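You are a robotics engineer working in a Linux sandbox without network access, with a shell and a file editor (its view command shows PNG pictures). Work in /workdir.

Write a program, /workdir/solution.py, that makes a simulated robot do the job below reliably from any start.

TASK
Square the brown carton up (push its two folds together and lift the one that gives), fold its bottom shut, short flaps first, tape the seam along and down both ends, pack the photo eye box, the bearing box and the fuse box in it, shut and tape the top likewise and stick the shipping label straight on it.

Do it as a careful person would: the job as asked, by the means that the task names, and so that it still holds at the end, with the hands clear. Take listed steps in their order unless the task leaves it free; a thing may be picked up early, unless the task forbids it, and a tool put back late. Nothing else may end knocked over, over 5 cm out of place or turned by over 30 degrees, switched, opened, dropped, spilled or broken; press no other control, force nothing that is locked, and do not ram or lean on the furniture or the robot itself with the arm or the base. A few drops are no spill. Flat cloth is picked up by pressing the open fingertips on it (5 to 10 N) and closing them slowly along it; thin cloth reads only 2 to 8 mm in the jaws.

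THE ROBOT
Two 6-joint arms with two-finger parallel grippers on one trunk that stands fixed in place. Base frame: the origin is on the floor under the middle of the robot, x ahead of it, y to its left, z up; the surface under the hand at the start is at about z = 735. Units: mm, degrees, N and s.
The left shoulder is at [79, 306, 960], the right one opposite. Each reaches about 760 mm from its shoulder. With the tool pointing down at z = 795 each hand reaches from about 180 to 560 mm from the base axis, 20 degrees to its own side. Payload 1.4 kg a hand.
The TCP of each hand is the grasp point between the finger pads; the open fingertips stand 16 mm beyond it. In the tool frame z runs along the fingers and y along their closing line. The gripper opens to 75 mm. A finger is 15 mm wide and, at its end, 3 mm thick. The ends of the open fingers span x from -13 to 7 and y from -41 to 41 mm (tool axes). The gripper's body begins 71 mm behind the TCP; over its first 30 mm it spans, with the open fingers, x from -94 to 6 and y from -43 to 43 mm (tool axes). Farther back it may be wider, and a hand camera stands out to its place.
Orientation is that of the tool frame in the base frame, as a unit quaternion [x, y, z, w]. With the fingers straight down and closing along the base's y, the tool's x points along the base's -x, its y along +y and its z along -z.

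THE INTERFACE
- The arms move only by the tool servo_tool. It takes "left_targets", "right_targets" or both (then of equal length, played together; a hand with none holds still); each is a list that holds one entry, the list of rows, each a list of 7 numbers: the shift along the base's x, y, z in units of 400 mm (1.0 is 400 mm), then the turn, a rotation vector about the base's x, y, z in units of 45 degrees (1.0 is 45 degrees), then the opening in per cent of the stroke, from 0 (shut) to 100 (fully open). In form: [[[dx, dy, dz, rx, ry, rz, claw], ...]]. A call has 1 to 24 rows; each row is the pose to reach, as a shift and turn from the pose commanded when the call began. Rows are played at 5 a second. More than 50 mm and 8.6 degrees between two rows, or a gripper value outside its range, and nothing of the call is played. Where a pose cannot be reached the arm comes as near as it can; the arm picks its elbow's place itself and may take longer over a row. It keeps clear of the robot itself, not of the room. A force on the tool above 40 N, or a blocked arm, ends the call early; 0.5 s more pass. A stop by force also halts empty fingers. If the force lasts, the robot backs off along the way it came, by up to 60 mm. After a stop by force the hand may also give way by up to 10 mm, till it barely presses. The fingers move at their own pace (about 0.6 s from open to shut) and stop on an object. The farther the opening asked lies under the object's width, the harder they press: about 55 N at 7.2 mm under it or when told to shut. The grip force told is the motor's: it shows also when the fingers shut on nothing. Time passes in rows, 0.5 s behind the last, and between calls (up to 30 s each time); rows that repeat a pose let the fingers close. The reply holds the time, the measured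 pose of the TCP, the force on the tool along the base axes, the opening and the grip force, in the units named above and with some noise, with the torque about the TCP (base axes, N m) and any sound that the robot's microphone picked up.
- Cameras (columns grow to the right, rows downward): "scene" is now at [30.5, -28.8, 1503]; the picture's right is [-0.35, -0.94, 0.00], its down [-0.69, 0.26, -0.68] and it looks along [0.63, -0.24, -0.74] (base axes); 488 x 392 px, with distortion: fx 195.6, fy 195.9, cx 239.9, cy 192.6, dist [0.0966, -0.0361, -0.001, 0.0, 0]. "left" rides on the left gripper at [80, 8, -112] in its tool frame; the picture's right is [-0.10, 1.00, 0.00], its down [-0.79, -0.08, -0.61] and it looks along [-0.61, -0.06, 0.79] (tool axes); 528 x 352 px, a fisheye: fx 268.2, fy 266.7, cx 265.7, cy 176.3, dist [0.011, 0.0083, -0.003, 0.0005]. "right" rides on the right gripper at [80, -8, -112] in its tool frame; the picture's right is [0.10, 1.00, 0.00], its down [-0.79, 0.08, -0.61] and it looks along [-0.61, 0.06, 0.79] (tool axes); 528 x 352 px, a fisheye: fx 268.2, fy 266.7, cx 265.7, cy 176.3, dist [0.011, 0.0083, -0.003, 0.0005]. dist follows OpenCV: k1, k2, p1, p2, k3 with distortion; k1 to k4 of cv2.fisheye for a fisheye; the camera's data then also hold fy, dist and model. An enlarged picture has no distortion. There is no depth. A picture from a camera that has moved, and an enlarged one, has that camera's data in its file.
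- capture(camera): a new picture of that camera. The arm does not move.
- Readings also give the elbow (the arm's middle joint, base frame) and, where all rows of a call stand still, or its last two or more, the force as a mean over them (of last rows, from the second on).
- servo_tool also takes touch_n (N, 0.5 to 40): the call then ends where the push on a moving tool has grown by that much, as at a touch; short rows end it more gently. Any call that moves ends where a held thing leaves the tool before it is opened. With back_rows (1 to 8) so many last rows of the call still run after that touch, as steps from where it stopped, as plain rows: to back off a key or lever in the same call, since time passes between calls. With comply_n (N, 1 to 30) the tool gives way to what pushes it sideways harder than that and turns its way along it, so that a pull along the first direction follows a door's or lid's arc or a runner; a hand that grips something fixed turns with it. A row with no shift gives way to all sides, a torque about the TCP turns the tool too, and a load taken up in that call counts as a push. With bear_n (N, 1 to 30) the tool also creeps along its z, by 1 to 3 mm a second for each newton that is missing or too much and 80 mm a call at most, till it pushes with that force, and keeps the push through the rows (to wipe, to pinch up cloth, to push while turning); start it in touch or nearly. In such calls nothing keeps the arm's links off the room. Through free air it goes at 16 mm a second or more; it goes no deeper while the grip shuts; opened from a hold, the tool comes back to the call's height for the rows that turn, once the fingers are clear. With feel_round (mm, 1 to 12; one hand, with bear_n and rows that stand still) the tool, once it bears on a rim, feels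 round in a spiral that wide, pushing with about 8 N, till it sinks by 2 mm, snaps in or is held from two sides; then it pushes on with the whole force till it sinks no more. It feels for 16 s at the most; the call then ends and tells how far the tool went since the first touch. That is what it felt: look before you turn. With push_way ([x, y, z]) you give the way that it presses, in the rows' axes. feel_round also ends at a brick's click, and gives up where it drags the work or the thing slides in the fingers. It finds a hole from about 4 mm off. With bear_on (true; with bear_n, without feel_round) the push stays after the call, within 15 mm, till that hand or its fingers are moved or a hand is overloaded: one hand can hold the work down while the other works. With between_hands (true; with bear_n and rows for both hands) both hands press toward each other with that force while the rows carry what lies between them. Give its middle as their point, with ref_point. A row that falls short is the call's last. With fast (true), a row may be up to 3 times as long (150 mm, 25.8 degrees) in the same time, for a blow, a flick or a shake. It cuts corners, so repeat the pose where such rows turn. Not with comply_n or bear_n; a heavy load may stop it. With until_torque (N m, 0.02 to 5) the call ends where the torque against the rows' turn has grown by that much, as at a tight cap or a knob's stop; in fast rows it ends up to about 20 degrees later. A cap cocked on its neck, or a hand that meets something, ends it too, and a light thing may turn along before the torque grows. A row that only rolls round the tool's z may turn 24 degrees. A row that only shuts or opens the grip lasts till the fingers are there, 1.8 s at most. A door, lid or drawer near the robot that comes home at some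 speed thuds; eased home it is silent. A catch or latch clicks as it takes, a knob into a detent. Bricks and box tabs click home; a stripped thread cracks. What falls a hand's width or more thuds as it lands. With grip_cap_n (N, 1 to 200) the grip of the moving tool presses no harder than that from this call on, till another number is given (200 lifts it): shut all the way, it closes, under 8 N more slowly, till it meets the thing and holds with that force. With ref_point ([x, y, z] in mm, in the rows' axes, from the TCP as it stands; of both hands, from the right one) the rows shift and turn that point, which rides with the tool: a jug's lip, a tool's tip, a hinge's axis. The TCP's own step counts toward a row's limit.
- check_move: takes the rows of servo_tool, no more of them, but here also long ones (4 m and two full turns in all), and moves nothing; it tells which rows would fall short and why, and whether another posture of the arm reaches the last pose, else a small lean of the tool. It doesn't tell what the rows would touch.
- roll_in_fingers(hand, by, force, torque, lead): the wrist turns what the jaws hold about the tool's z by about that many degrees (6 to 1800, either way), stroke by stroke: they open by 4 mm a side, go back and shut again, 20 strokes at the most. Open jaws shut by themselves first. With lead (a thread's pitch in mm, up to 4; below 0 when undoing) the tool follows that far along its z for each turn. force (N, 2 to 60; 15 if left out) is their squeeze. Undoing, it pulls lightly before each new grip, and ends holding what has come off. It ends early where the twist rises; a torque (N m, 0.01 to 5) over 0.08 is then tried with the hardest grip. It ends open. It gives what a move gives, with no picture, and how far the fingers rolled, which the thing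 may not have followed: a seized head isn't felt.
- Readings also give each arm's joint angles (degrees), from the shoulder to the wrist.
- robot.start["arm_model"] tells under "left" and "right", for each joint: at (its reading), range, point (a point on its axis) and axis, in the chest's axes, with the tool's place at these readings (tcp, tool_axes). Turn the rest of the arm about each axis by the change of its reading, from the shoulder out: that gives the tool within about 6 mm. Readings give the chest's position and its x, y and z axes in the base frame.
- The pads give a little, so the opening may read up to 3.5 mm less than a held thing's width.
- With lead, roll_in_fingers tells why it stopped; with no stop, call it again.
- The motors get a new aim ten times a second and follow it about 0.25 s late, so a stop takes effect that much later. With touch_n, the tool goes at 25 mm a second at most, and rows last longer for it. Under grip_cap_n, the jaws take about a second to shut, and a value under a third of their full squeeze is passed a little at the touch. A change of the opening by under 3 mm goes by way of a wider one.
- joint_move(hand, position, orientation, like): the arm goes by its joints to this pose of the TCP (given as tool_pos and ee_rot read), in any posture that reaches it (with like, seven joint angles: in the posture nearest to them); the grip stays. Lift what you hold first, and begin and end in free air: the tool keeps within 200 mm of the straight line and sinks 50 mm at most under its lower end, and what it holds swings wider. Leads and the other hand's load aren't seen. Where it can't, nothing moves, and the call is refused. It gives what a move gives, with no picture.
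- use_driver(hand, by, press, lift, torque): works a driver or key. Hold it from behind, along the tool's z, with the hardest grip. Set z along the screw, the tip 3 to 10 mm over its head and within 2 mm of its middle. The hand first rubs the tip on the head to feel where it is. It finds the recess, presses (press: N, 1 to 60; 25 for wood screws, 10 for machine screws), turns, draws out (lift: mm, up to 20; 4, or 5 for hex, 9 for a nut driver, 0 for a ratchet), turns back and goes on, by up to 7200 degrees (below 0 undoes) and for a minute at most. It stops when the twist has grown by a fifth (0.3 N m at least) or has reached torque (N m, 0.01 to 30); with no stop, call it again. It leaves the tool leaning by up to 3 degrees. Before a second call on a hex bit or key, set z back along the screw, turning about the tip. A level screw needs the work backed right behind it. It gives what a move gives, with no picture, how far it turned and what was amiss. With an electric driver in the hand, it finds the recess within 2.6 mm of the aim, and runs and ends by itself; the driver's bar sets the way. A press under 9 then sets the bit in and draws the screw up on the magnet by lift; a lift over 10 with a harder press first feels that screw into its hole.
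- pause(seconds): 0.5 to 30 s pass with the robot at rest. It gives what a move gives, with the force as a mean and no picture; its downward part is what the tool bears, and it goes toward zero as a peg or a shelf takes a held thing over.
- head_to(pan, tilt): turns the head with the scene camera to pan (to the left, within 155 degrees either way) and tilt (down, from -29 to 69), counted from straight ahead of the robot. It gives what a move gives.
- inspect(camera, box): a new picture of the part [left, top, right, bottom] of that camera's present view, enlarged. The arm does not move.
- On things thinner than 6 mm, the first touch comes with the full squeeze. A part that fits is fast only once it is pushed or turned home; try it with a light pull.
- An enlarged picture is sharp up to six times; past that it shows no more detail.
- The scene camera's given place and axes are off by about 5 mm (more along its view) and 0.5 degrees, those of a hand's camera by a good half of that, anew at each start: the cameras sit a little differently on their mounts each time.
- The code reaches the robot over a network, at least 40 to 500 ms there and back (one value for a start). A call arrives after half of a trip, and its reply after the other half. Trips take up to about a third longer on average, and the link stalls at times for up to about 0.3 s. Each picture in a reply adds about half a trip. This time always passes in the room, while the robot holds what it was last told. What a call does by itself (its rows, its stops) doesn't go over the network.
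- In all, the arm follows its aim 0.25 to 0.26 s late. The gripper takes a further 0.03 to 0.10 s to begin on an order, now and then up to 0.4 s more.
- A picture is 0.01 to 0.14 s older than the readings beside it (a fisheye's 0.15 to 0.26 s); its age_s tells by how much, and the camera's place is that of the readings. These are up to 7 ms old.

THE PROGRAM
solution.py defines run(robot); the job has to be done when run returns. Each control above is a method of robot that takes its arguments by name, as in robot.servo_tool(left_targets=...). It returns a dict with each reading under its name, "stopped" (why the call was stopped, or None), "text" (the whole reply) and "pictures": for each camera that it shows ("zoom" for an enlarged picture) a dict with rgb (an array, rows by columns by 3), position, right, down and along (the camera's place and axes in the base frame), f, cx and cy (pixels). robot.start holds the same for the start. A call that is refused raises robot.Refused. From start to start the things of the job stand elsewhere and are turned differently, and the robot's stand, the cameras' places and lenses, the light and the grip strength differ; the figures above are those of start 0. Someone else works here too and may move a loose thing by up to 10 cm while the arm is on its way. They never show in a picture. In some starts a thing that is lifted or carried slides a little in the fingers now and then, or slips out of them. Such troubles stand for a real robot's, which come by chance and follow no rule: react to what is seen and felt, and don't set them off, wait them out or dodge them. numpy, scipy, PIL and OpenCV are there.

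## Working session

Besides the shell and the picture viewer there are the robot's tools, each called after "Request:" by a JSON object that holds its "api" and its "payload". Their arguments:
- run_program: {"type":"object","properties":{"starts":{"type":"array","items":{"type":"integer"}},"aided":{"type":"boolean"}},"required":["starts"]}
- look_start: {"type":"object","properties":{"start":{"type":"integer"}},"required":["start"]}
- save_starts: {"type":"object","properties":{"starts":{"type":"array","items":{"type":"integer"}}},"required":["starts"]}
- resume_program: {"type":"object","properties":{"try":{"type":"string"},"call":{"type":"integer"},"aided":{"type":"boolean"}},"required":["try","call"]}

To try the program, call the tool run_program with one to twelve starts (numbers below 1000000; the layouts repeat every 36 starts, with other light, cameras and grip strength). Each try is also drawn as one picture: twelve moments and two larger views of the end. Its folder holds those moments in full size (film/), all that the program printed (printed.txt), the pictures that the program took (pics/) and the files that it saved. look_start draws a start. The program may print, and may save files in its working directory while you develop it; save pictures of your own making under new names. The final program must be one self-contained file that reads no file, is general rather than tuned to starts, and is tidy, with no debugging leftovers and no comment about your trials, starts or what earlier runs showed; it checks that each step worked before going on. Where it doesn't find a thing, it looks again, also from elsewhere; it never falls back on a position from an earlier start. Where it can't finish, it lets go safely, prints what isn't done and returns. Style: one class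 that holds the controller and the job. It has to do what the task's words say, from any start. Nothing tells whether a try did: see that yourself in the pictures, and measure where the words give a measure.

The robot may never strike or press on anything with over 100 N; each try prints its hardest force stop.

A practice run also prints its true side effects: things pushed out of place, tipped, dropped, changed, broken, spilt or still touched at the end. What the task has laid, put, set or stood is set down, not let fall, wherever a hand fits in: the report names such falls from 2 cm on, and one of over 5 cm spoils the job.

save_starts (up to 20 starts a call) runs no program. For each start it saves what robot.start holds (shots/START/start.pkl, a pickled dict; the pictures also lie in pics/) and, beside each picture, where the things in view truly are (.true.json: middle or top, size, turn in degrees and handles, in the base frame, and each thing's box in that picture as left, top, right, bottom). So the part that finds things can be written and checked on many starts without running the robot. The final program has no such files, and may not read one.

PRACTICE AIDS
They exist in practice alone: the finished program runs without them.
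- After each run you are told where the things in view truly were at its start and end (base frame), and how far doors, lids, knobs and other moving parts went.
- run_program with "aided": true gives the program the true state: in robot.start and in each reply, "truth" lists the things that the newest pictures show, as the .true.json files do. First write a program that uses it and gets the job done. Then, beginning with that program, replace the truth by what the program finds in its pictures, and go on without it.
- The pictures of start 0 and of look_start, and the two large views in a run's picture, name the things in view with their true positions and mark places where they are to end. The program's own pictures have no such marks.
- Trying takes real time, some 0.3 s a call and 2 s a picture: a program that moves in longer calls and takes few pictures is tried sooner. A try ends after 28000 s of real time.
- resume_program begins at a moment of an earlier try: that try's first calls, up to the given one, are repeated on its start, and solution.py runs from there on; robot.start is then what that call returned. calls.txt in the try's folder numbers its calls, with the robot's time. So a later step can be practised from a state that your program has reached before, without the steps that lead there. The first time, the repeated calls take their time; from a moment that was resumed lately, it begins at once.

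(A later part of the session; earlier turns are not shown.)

```bash
cd /workdir && ls && wc -l src/*.py && cat mk.sh && cat harness.py && cat smoke.py
```

```text
L.py
__pycache__
a1.py
a10.py
a2.py
a3.py
a4.py
a5.py
a6.py
a7.py
a8.py
a8b.py
a9.py
c1.py
c2.py
c3.py
c4.py
c5.py
c6.py
c7.py
c8.py
cams.pkl
dev.py
dry.py
hand.pkl
harness.py
kin.py
kin0.py
last.sh
layouts.pkl
lib0.py
lib1.py
lib2.py
lib2_.py
lib3.py
mk.sh
mk_old.sh
mont.py
pics
runs
shots
sim.py
smoke.py
solution.py
src
start0
sum.py
t.py
tb.py
v
vis0.py
  153 src/a_geo.py
  186 src/b_see.py
  141 src/c_shapes.py
  373 src/d_ways.py
  224 src/e_arms.py
  177 src/f_look.py
  313 src/g_job.py
  100 src/h_pack.py
 1667 total
#!/bin/bash
# mk.sh [upto] [try call]  -> development build;  mk.sh final -> clean build
if [ "$1" = final ]; then cat src/*.py > solution.py; exit; fi
R=None; [ -n "$2" ] && R="('$2', $3)"
(echo "import os; os.environ['OPENBLAS_NUM_THREADS']='1'"; cat src/*.py; echo "UPTO, RESUME = ${1:-99}, $R"; cat harness.py; [ -n "$X" ] && cat $X) > solution.py; python -m py_compile solution.py && echo built


# ======== development harness
import pickle, time, traceback
np.set_printoptions(precision=1, suppress=True, linewidth=200)
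class Counting:
    def __init__(s, robot, n): s.robot = robot; s.n = n; s.start = robot.start; s.Refused = robot.Refused; s.truth = {}; s.now = []; s.t = 0
    def __getattr__(s, k):
        f = getattr(s.robot, k)
        def g(**a):
            s.n += 1
            try: r = f(**a)
            except s.Refused as e: LOG(f'REFUSED {k} {e}'); raise
            s.t = r.get('time_s', s.t)
            if r.get('stopped'): LOG(f'STOP {k} {r["stopped"]}')
            if r.get('heard'): LOG(f'heard {r["heard"]}')
            if 'out of reach' in r.get('text', ''): LOG('REACH ' + r['text'][-400:])
            if k in ('inspect', 'capture'): s.now = r.get('truth') or []; s.truth.update({t['name']: t for t in s.now})
            return r
        return g
def LOG(t):
    with open('log.txt', 'a') as f: f.write(f'{C.n:4d} {C.t:4.0f} {time.process_time():4.0f} {t}\n')
def traced(name, after=None, before=None):
    f = getattr(Packer, name)
    def g(s, *a, **k):
        if before: LOG(f'{name} {before(s, *a, **k)}')
        r = f(s, *a, **k)
        if after:
            t = after(s, r, *a, **k)
            if t: LOG(f'{name}: {t}')
        return r
    setattr(Packer, name, g)
def angles():
    o = [''.join(w[0] for w in t['name'].split()[2:]).replace('bw', 'Bw') + f"={t['now']:.0f}" for t in C.now if 'now' in t]
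    o += [f"{t['name'][:7]}{[round(v) for v in t['centre']]}y{t['yaw']:.0f}t{t['tilt']}" for t in C.now if t['name'] in ('brown carton', 'shipping label', *BOXES)]
    return ' '.join(sorted(o))
TRUE = {'carton': 'brown carton', 'label': 'shipping label', 'tape gun': 'red tape gun', 'leaflet': 'carton leaflet'}
def versus(s, n):
    t = C.truth.get(TRUE.get(n, n)); return f"{n} {s.places.get(n)} true {t and (t['centre'], t['yaw'], t['tilt'])}"
traced('survey', lambda s, r: f'edges {s.near} {s.left}\n' + '\n'.join('      ' + versus(s, n) for n in s.places))
traced('fit_arm', lambda s, r, h: f'{h} {len(s.sightings[h])} {s.errors[h]}')
traced('measure', lambda s, r, *a: f"{r} {s.places['carton']} {angles()}")
traced('match_carton', lambda s, r, *a: f'{r[0]} {r[1]:.2f}')
traced('measure_corner', lambda s, r: f"{s.corner:.1f} {s.places['carton']} {angles()}")
traced('refind', lambda s, r, n: versus(s, n))
traced('confirm', lambda s, r, h, n: f'{r - s.places[n]}')
traced('follow', lambda s, r, ways, *a, **k: ' | '.join(f"{h[0]} {origin(w.poses[-1]).round()} e{(origin(s.tip(h)) - origin(w.poses[-1])).round()} F{w.forces[-1].round()} w{s.opening(h):.0f}" for h, w in ways.items()))
for _n in ('slide', 'drag'): traced(_n, before=lambda s, g: f"{s.places['carton']} -> {g}")
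traced('shift_box', lambda s, r, n, d: f'{n} {s.places[n]}')
traced('let_go', before=lambda s: traceback.format_exc(limit=-1).strip().split('\n')[-1])
_plan = Packer.plan
def plan(s, hand, action, start=None, goal=None, load=EMPTY):
    c = s.rate(hand, action, s.places['carton'] if start is None else start, goal, load); LOG(f'plan {hand} cost {c.min():.1f} option {c.argmin()}')
    return _plan(s, hand, action, start, goal, load)
Packer.plan = plan
def run(robot):
    global C
    C = Counting(robot, RESUME[1] if RESUME else 0); first = 0
    if RESUME:
        job = Packer.__new__(Packer); first, state = pickle.load(open(f'/workdir/runs/{RESUME[0]}/state_{RESUME[1]}.pkl', 'rb')); job.__dict__.update(state, robot=C, loads=dict.fromkeys(SIDE, EMPTY), returns={})
    else: job = Packer(C)
    todo = job.steps()
    def wrapped(k, name, step):
        def g():
            state = {a: v for a, v in job.__dict__.items() if a not in ('robot', 'steps', 'loads', 'returns')}
            if state['scene']: state['scene'] = {a: v for a, v in state['scene'].items() if a not in ('rgb', 'chroma', 'tints')}
            state['reading'] = {a: v for a, v in state['reading'].items() if a != 'pictures'}
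            pickle.dump((k, state), open(f'state_{C.n}.pkl', 'wb')); LOG(f'==== {k} {name}'); step()
        return g
    job.steps = lambda: [(n, wrapped(k, n, f)) for k, (n, f) in enumerate(todo)][first:UPTO]
    try: job.run()
    except Exception: LOG(traceback.format_exc()); print(traceback.format_exc()[-600:])
    LOG('end')
"""Runs the built solution against stored survey pictures as far as they go."""
import runpy,os,pickle,numpy as np,glob,json,cv2
from scipy.spatial.transform import Rotation as Rot
import dry
L=pickle.load(open('/workdir/runs/036_start21/log.pkl','rb'))
class F(dry.Fake):
    def servo_tool(s,**k):
        for h in('left','right'):
            if h+'_targets' in k:
                r=np.array([[0]*7]+k[h+'_targets'][0]); assert len(r)<=25 and r[:,6].min()>=0 and r[:,6].max()<=100
                assert np.linalg.norm(np.diff(r[:,:3],axis=0),axis=1).max()*400<50
                R=Rot.from_rotvec(r[:,3:6]*45,degrees=True); assert np.degrees((R[1:]*R[:-1].inv()).magnitude()).max()<8.6
        return dict(super().servo_tool(**k),stopped=None,text='')
    def capture(s,camera): return dict(s.d,pictures={camera:L['scene'] if camera=='scene' else [v for v in L['hand'] if v['h']==camera][0]['cam']})
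    def inspect(s,camera,box):
        M=L['scene']; d=np.array(M['along'])+(np.array(M['right'])*((box[0]+box[2])/2-M['cx'])+np.array(M['down'])*((box[1]+box[3])/2-M['cy']))/M['f']; d/=np.linalg.norm(d)
        def ax(v):
            a=np.array(v['along'])+(np.array(v['right'])*(v['rgb'].shape[1]/2-v['cx'])+np.array(v['down'])*(v['rgb'].shape[0]/2-v['cy']))/v['f']; return a/np.linalg.norm(a)
        return dict(s.d,pictures={'zoom':max(L['views']+list(L['close'].values()),key=lambda v:ax(v)@d)})
os.makedirs('/tmp/dry',exist_ok=True); os.chdir('/tmp/dry'); os.system('rm -f log.txt')
runpy.run_path('/workdir/solution.py')['run'](F(21)); print(open('log.txt').read())
```

```bash
cd /workdir && cat src/a_geo.py src/b_see.py
```

```text
"""Squares up a carton, tapes its bottom, packs three boxes, tapes its top and labels it.

Units are mm, degrees, N and s. Poses are 4 x 4 matrices in the base frame, and most functions
take stacks of them. A hand's pose is that of its fingertips.
"""
import itertools
import re
from collections import namedtuple

import cv2
import numpy as np
from scipy.ndimage import map_coordinates
from scipy.optimize import least_squares
from scipy.spatial.transform import Rotation

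X, Y, Z = np.eye(3)
SIDE = {'left': 1, 'right': -1}
TABLE = 735.


# ---------------------------------------------------------------- geometry

def cos(degrees):
    return np.cos(np.radians(degrees))


def sin(degrees):
    return np.sin(np.radians(degrees))


def bearing(x, y):
    return np.degrees(np.arctan2(y, x))


def wrap(angle, period=360):
    return (angle + period / 2) % period - period / 2


def length(vectors):
    return np.linalg.norm(vectors, axis=-1)


def shift(x=0., y=0., z=0.):
    pose = np.tile(np.eye(4), np.broadcast(x, y, z).shape + (1, 1))
    pose[..., 0, 3], pose[..., 1, 3], pose[..., 2, 3] = x, y, z
    return pose


def turn(axis, degrees):
    skew = np.zeros((4, 4))
    skew[:3, :3] = np.cross(np.eye(3), axis)
    return np.eye(4) + np.multiply.outer(sin(degrees), skew) + np.multiply.outer(1 - cos(degrees), skew @ skew)


def nudge(six):
    """The pose given by a shift and a rotation vector."""
    pose = shift(*six[:3])
    pose[:3, :3] = Rotation.from_rotvec(six[3:], degrees=True).as_matrix()
    return pose


def six_of(pose):
    return np.r_[pose[:3, 3], Rotation.from_matrix(pose[:3, :3]).as_rotvec(degrees=True)]


def on_table(x, y, yaw):
    return shift(x, y, TABLE) @ turn(Z, yaw)


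def origin(pose):
    return pose[..., :3, 3]


def carry(pose, points):
    """Points given in the frame of a pose, in the frame that the pose is given in."""
    return points @ np.swapaxes(pose[..., :3, :3], -1, -2) + pose[..., None, :3, 3]


def direct(pose, vector):
    return (pose[..., :3, :3] @ np.asarray(vector, float)[..., None])[..., 0]


inverse = np.linalg.inv
DOWN = turn(Y, 180)


# ---------------------------------------------------------------- the arms

TIP = 16.                                            # fingertips beyond the TCP
UPPER_ARM, FOREARM, ELBOW_RISE, WRIST, HAND, HAND_OFFSET = 264., 245., 60., 74., 166.3 + TIP, 44.
JOINT_AXES = (Z, Y, Y, Y, Z, X)
JOINT_LOW = np.array([-148, -88, 18, -88, -88, -118.])
JOINT_HIGH = np.array([148, 118, 175, 88, 88, 118.])
STIFFNESS = np.radians([80, 80, 80, 10, 10, 10])     # N m a degree, of the motors
FLEX = np.array([0, .05, .05, .5, .4, 0])            # degrees a N m that the readings miss
LINK_MASSES = np.array([1.4, 1., .45, .35, .65])
LINKS = (shift(), shift(20), shift(z=UPPER_ARM) @ turn(Y, -90), shift(FOREARM, 0, ELBOW_RISE), shift(WRIST), shift())
LAST_LINK = shift(HAND, 0, -HAND_OFFSET) @ turn(Y, 90)


def arm_frames(hand, joints):
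    """The poses of the six joints and of the fingertips."""
    frames = [shift(60, 300 * SIDE[hand], 960)]
    for link, axis, angle in zip(LINKS, JOINT_AXES, np.moveaxis(joints, -1, 0)):
        frames.append(frames[-1] @ link @ turn(axis, angle))
    return frames[1:] + [frames[-1] @ LAST_LINK]


def solve_arm(hand, pose):
    """The joints for a pose, and how far they are from their limits (negative: out of reach)."""
    wrist = origin(pose @ inverse(LAST_LINK)) - [60, 300 * SIDE[hand], 960]
    yaw = bearing(wrist[..., 0], wrist[..., 1])
    local = turn(Z, -yaw) @ pose @ turn(Y, -90)
    pitch = wrap(bearing(local[..., 0, 0], -local[..., 2, 0]) - 60) + 60
    swing = np.degrees(np.arcsin(np.clip(local[..., 1, 0], -1, 1)))
    rest = turn(Z, -swing) @ turn(Y, -pitch) @ local
    out = length(wrist[..., :2]) - 20 - WRIST * cos(pitch)
    up = wrist[..., 2] + WRIST * sin(pitch)
    a, b, c = UPPER_ARM, np.hypot(FOREARM, ELBOW_RISE), np.hypot(out, up)
    shoulder = bearing(up, out) - np.degrees(np.arccos(np.clip((a * a + c * c - b * b) / (2 * a * c), -1, 1)))
    elbow = bearing(FOREARM, ELBOW_RISE) + np.degrees(np.arccos(np.clip((c * c - a * a - b * b) / (2 * a * b), -1, 1)))
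    roll = bearing(rest[..., 1, 1], rest[..., 2, 1])
    joints = np.stack([yaw, shoulder, elbow, pitch - shoulder - elbow + 90, swing, roll], -1)
    room = np.minimum(joints - JOINT_LOW, JOINT_HIGH - joints).min(-1)
    return joints, np.minimum(room, (a + b - c) / 2)


def joint_torques(frames, force, moment):
    """Torques at the joints for a force and a moment (N mm) at the fingertips."""
    tip = origin(frames[-1])
    return np.stack([(direct(frame, axis) * (np.cross(tip - origin(frame), force) + moment)).sum(-1)
                     for frame, axis in zip(frames, JOINT_AXES)], -1) / 1000


def sag(frames):
    """How far the arm's own weight bends each joint beyond its reading."""
    at = [origin(frame) for frame in frames]
    centres = np.stack([(at[1] + at[2]) / 2, (at[2] + at[3]) / 2, at[4], origin(frames[5] @ shift(25)),
                        origin(frames[6] @ shift(-HAND_OFFSET, 0, -111))], -2)
    torques = []
    for k, (frame, axis) in enumerate(zip(frames, JOINT_AXES)):
        borne = slice(max(k - 1, 0), None)
        lever = LINK_MASSES[borne] @ (centres[..., borne, :] - at[k][..., None, :])
        torques.append((direct(frame, axis) * np.cross(lever, -9.81 * Z)).sum(-1))
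    return np.stack(torques, -1) / 1000 * FLEX


def true_pose(hand, joints, errors):
    """Where the fingertips are at these readings; errors holds six joint offsets and a shift."""
    bent = joints + errors[:6] + sag(arm_frames(hand, joints))
    return shift(*errors[6:9]) @ arm_frames(hand, bent)[-1]


# ---------------------------------------------------------------- pictures
# A shape is a list of convex parts, each a colour and its corner points.

# direction in the plane of log(R/B) and log(G/sqrt(RB)), its tolerance, and full strength
HUES = {'card': (2, 16, .46), 'blue': (180, 25, .6), 'green': (118, 28, .4), 'yellow': (19, 7, 1.),
        'amber': (8, 8, .8), 'red': (-22, 12, .65)}
BLEED = .35                                          # pixels by which blur widens a coloured thing


def view_of(picture):
    """A picture with its camera's pose and its colours set against the grey of the room."""
    logs = np.log(cv2.GaussianBlur(picture['rgb'].astype(np.float32), (0, 0), .7) + 6)
    red, green, blue = np.moveaxis(logs, -1, 0)
    chroma, light = red - blue + 1j * (green - (red + blue) / 2), np.exp(logs.mean(-1))
    grey = chroma[(abs(chroma - .03j) < .25) & (light > 40)]
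    if grey.size:
        chroma -= np.median(grey.real) + 1j * np.median(grey.imag)
    pose = np.eye(4)
    pose[:3] = np.column_stack([picture[key] for key in ('right', 'down', 'along', 'position')])
    return dict(picture, pose=pose, chroma=chroma, light=light, tints={})


def tint(view, colour):
    """How much each pixel has of a colour, from 0 to 1; white is on a scale of ratios with no ends."""
    if colour not in view['tints']:
        if colour == 'white':
            print_size = np.ones((1 + 2 * int(view['f'] / 350),) * 2, np.uint8)
            amount = np.log(cv2.morphologyEx(view['light'], cv2.MORPH_CLOSE, print_size)) / 1.3
        elif colour == 'black':
            amount = np.clip(2.2 - 3 * view['light'] / np.median(view['light']), 0, 1)
        else:
            hue, tolerance, strength = HUES[colour]
            along = view['chroma'] * np.exp(-1j * np.radians(hue))
            stray = abs(along.imag) - along.real * sin(tolerance)
            amount = np.clip(along.real / strength, 0, 1) * np.clip(1 - stray / .06, 0, 1)
        view['tints'][colour] = amount.astype(np.float32)
    return view['tints'][colour]


def project(view, points):
    x, y, z = np.moveaxis((points - origin(view['pose'])) @ view['pose'][:3, :3], -1, 0)
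    off, k = np.hypot(x, y) + 1e-9, view.get('dist')
    if view.get('model') == 'fisheye':
        angle = np.arctan2(off, z)
        radius = angle * np.polyval([*k[3::-1], 1], angle ** 2)
    else:
        radius = off / np.maximum(z, 1)
        if k is not None:
            radius = radius * np.polyval([k[1], k[0], 1], radius ** 2)
    return np.stack([view['cx'] + view['f'] * x * radius / off,
                     view['cy'] + view.get('fy', view['f']) * y * radius / off], -1)


def sample(image, pixels, outside=0.):
    return map_coordinates(image, [pixels[..., 1], pixels[..., 0]], order=1, cval=outside)


def outline(view, corners, spacing=4):
    """Points round the outline of a convex part, as weights of its corners."""
    rays = corners - origin(view['pose'])
    ahead = rays.mean(0)
    across = np.cross(ahead, view['pose'][:3, 1])
    flat = rays @ np.column_stack([across * length(ahead), np.cross(ahead, across)]) / (rays @ ahead)[:, None]
    ring = cv2.convexHull(flat.astype(np.float32), returnPoints=False)[:, 0]
    pixels, eye, weights = project(view, corners), np.eye(len(corners)), []
    for a, b in zip(ring, np.roll(ring, -1)):
        steps = 1 + int(min(length(pixels[a] - pixels[b]), 600) / spacing)
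        weights.append(eye[a] + np.outer(np.arange(steps) / steps, eye[b] - eye[a]))
    return np.concatenate(weights)


def paint(view, shape):
    """The pixels that a shape covers."""
    mask = np.zeros(view['light'].shape, np.uint8)
    for _, corners in shape:
        if view.get('model') == 'fisheye':
            ring = project(view, outline(view, corners, 15) @ corners)
        else:
            ring = cv2.convexHull(project(view, corners).astype(np.float32))
        cv2.fillPoly(mask, [np.round(ring * 16).astype(np.int32)], 1, shift=4)
    return mask


def agreement(view, shape):
    """Pixels of the right colour under a shape, less a share for those of a wrong one."""
    total = 0
    for colour in {colour for colour, _ in shape}:
        mask = paint(view, [part for part in shape if part[0] == colour])
        total += (cv2.mean(tint(view, colour), mask)[0] - .35) * cv2.countNonZero(mask)
    return total


def climb(score, start, steps, halvings=3):
    """Pattern search for the values with the best score."""
    best, top = np.array(start, float), score(start)
    for moves in (np.diag(steps)[np.nonzero(steps)] / 2 ** k for k in range(halvings + 1)):
        for _ in range(12):
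            before = top
            for move in (*moves, *-moves):
                trial = score(best + move)
                if trial > top:
                    best, top = best + move, trial
            if top == before:
                break
    return best, top


def find_edges(view, shape, reach):
    """Looks across a shape's outline for its colours' edges, up to reach pixels off.

    Gives a function that tells how far another view and shape miss them, and how many were sought.
    """
    mask, found, sought = paint(view, shape).astype(np.float32), [], 0
    offsets = np.arange(-reach - 2.5, reach + 2.6, .5)
    for colour, corners in shape:
        weights = outline(view, corners)
        ends = project(view, weights @ corners)
        along = np.roll(ends, -1, 0) - ends
        normals = along[:, ::-1] * [1, -1] / (length(along)[:, None] + 1e-9)
        weights = (weights + np.roll(weights, -1, 0)) / 2
        pixels = project(view, weights @ corners)
        free = (sample(mask, pixels + 2.5 * normals, 1.) < .2) & (length(along) > 1.5)
        weights, pixels, normals = weights[free], pixels[free], normals[free]
        profile = sample(tint(view, colour), pixels[:, None] + offsets[:, None] * normals[:, None], np.nan)
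        sums = np.lib.stride_tricks.sliding_window_view(profile, 4, axis=1).mean(-1)
        drop = np.nan_to_num(sums[:, :-5] - sums[:, 5:])
        at = 1 + (drop * (1 - .25 * abs(offsets[4:-4]) / reach))[:, 1:-1].argmax(1)
        before, peak, after = (drop[np.arange(len(at)), at + k] for k in (-1, 0, 1))
        off = offsets[at + 4] - BLEED + np.clip((after - before) / (4 * (2 * peak - before - after) + 1e-9), -.5, .5)
        good = peak > .25
        found.append((weights[good], (pixels + off[:, None] * normals)[good], normals[good]))
        sought += len(good)
    targets, normals = (np.concatenate([entry[k] for entry in found]) for k in (1, 2))

    def misses(view, shape):
        points = np.concatenate([entry[0] @ corners for entry, (_, corners) in zip(found, shape)])
        return ((project(view, points) - targets) * normals).sum(1)
    return misses, sought


def fit(model, start, spread, reaches=(8, 4, 2, 2)):
    """Fits values, known to be within about spread of start, so that outlines meet their edges.

    model(values) gives pairs of a view and a shape. The result is the values, the share of the
    outlines that was met, and the information matrix.
    """
    start, spread = np.array(start, float), np.array(spread, float)
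    values = start
    for reach in reaches:
        edges = [find_edges(view, shape, reach) for view, shape in model(values)]
        now, *beside = (np.concatenate([misses(*pair) for (misses, _), pair in zip(edges, model(values + step))])
                        for step in np.vstack([0 * spread, np.eye(len(spread)) * .01]))
        slopes, missed = (np.array(beside) - now) / .01, now
        for scale in np.geomspace(reach, max(.4, reach / 6), 5):
            weighted = slopes / (1 + (missed / scale) ** 2) / max(1, reach / 4) ** 2
            information = weighted @ slopes.T
            step = np.linalg.solve(information + np.diag(spread ** -2), (start - values) / spread ** 2 - weighted @ now)
            missed = now + step @ slopes
        values = values + step
    return values, (abs(missed) < 1.3).sum() / max(sum(sought for _, sought in edges), 20), information


def from_above(view, image, height, xs, ys):
    """An image of a view, laid out on a level plane; rows go with xs and columns with ys."""
    return sample(image, project(view, np.stack(np.broadcast_arrays(xs[:, None], ys, height), -1)), np.nan)


def face(view, shape, reach=70):
    """The view turned so that the colours of a shape fall on those in the picture."""
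    score = 0
    for colour in {colour for colour, _ in shape} & set(HUES):
        mask = paint(view, [part for part in shape if part[0] == colour]).astype(np.float32)
        seen = np.pad(tint(view, colour) - .3, reach)
        score = score + cv2.matchTemplate(seen, mask, cv2.TM_CCORR) / np.sqrt(mask.sum() + 200)
    down, right = np.degrees((np.array(np.unravel_index(score.argmax(), score.shape)) - reach) / view['f'])
    return dict(view, pose=view['pose'] @ nudge([0, 0, 0, down, -right, 0]))


def locate(view, shape):
    """The pose of a hand's camera from a shape whose place is known, the share met and the information."""
    view = face(view, shape)
    values, share, information = fit(lambda six: [(dict(view, pose=view['pose'] @ nudge(six)), shape)], np.zeros(6),
                                     (15, 15, 15, 3, 3, 3), (20, 12, 8, 4, 2, 2))
    return view['pose'] @ nudge(values), share, information
```

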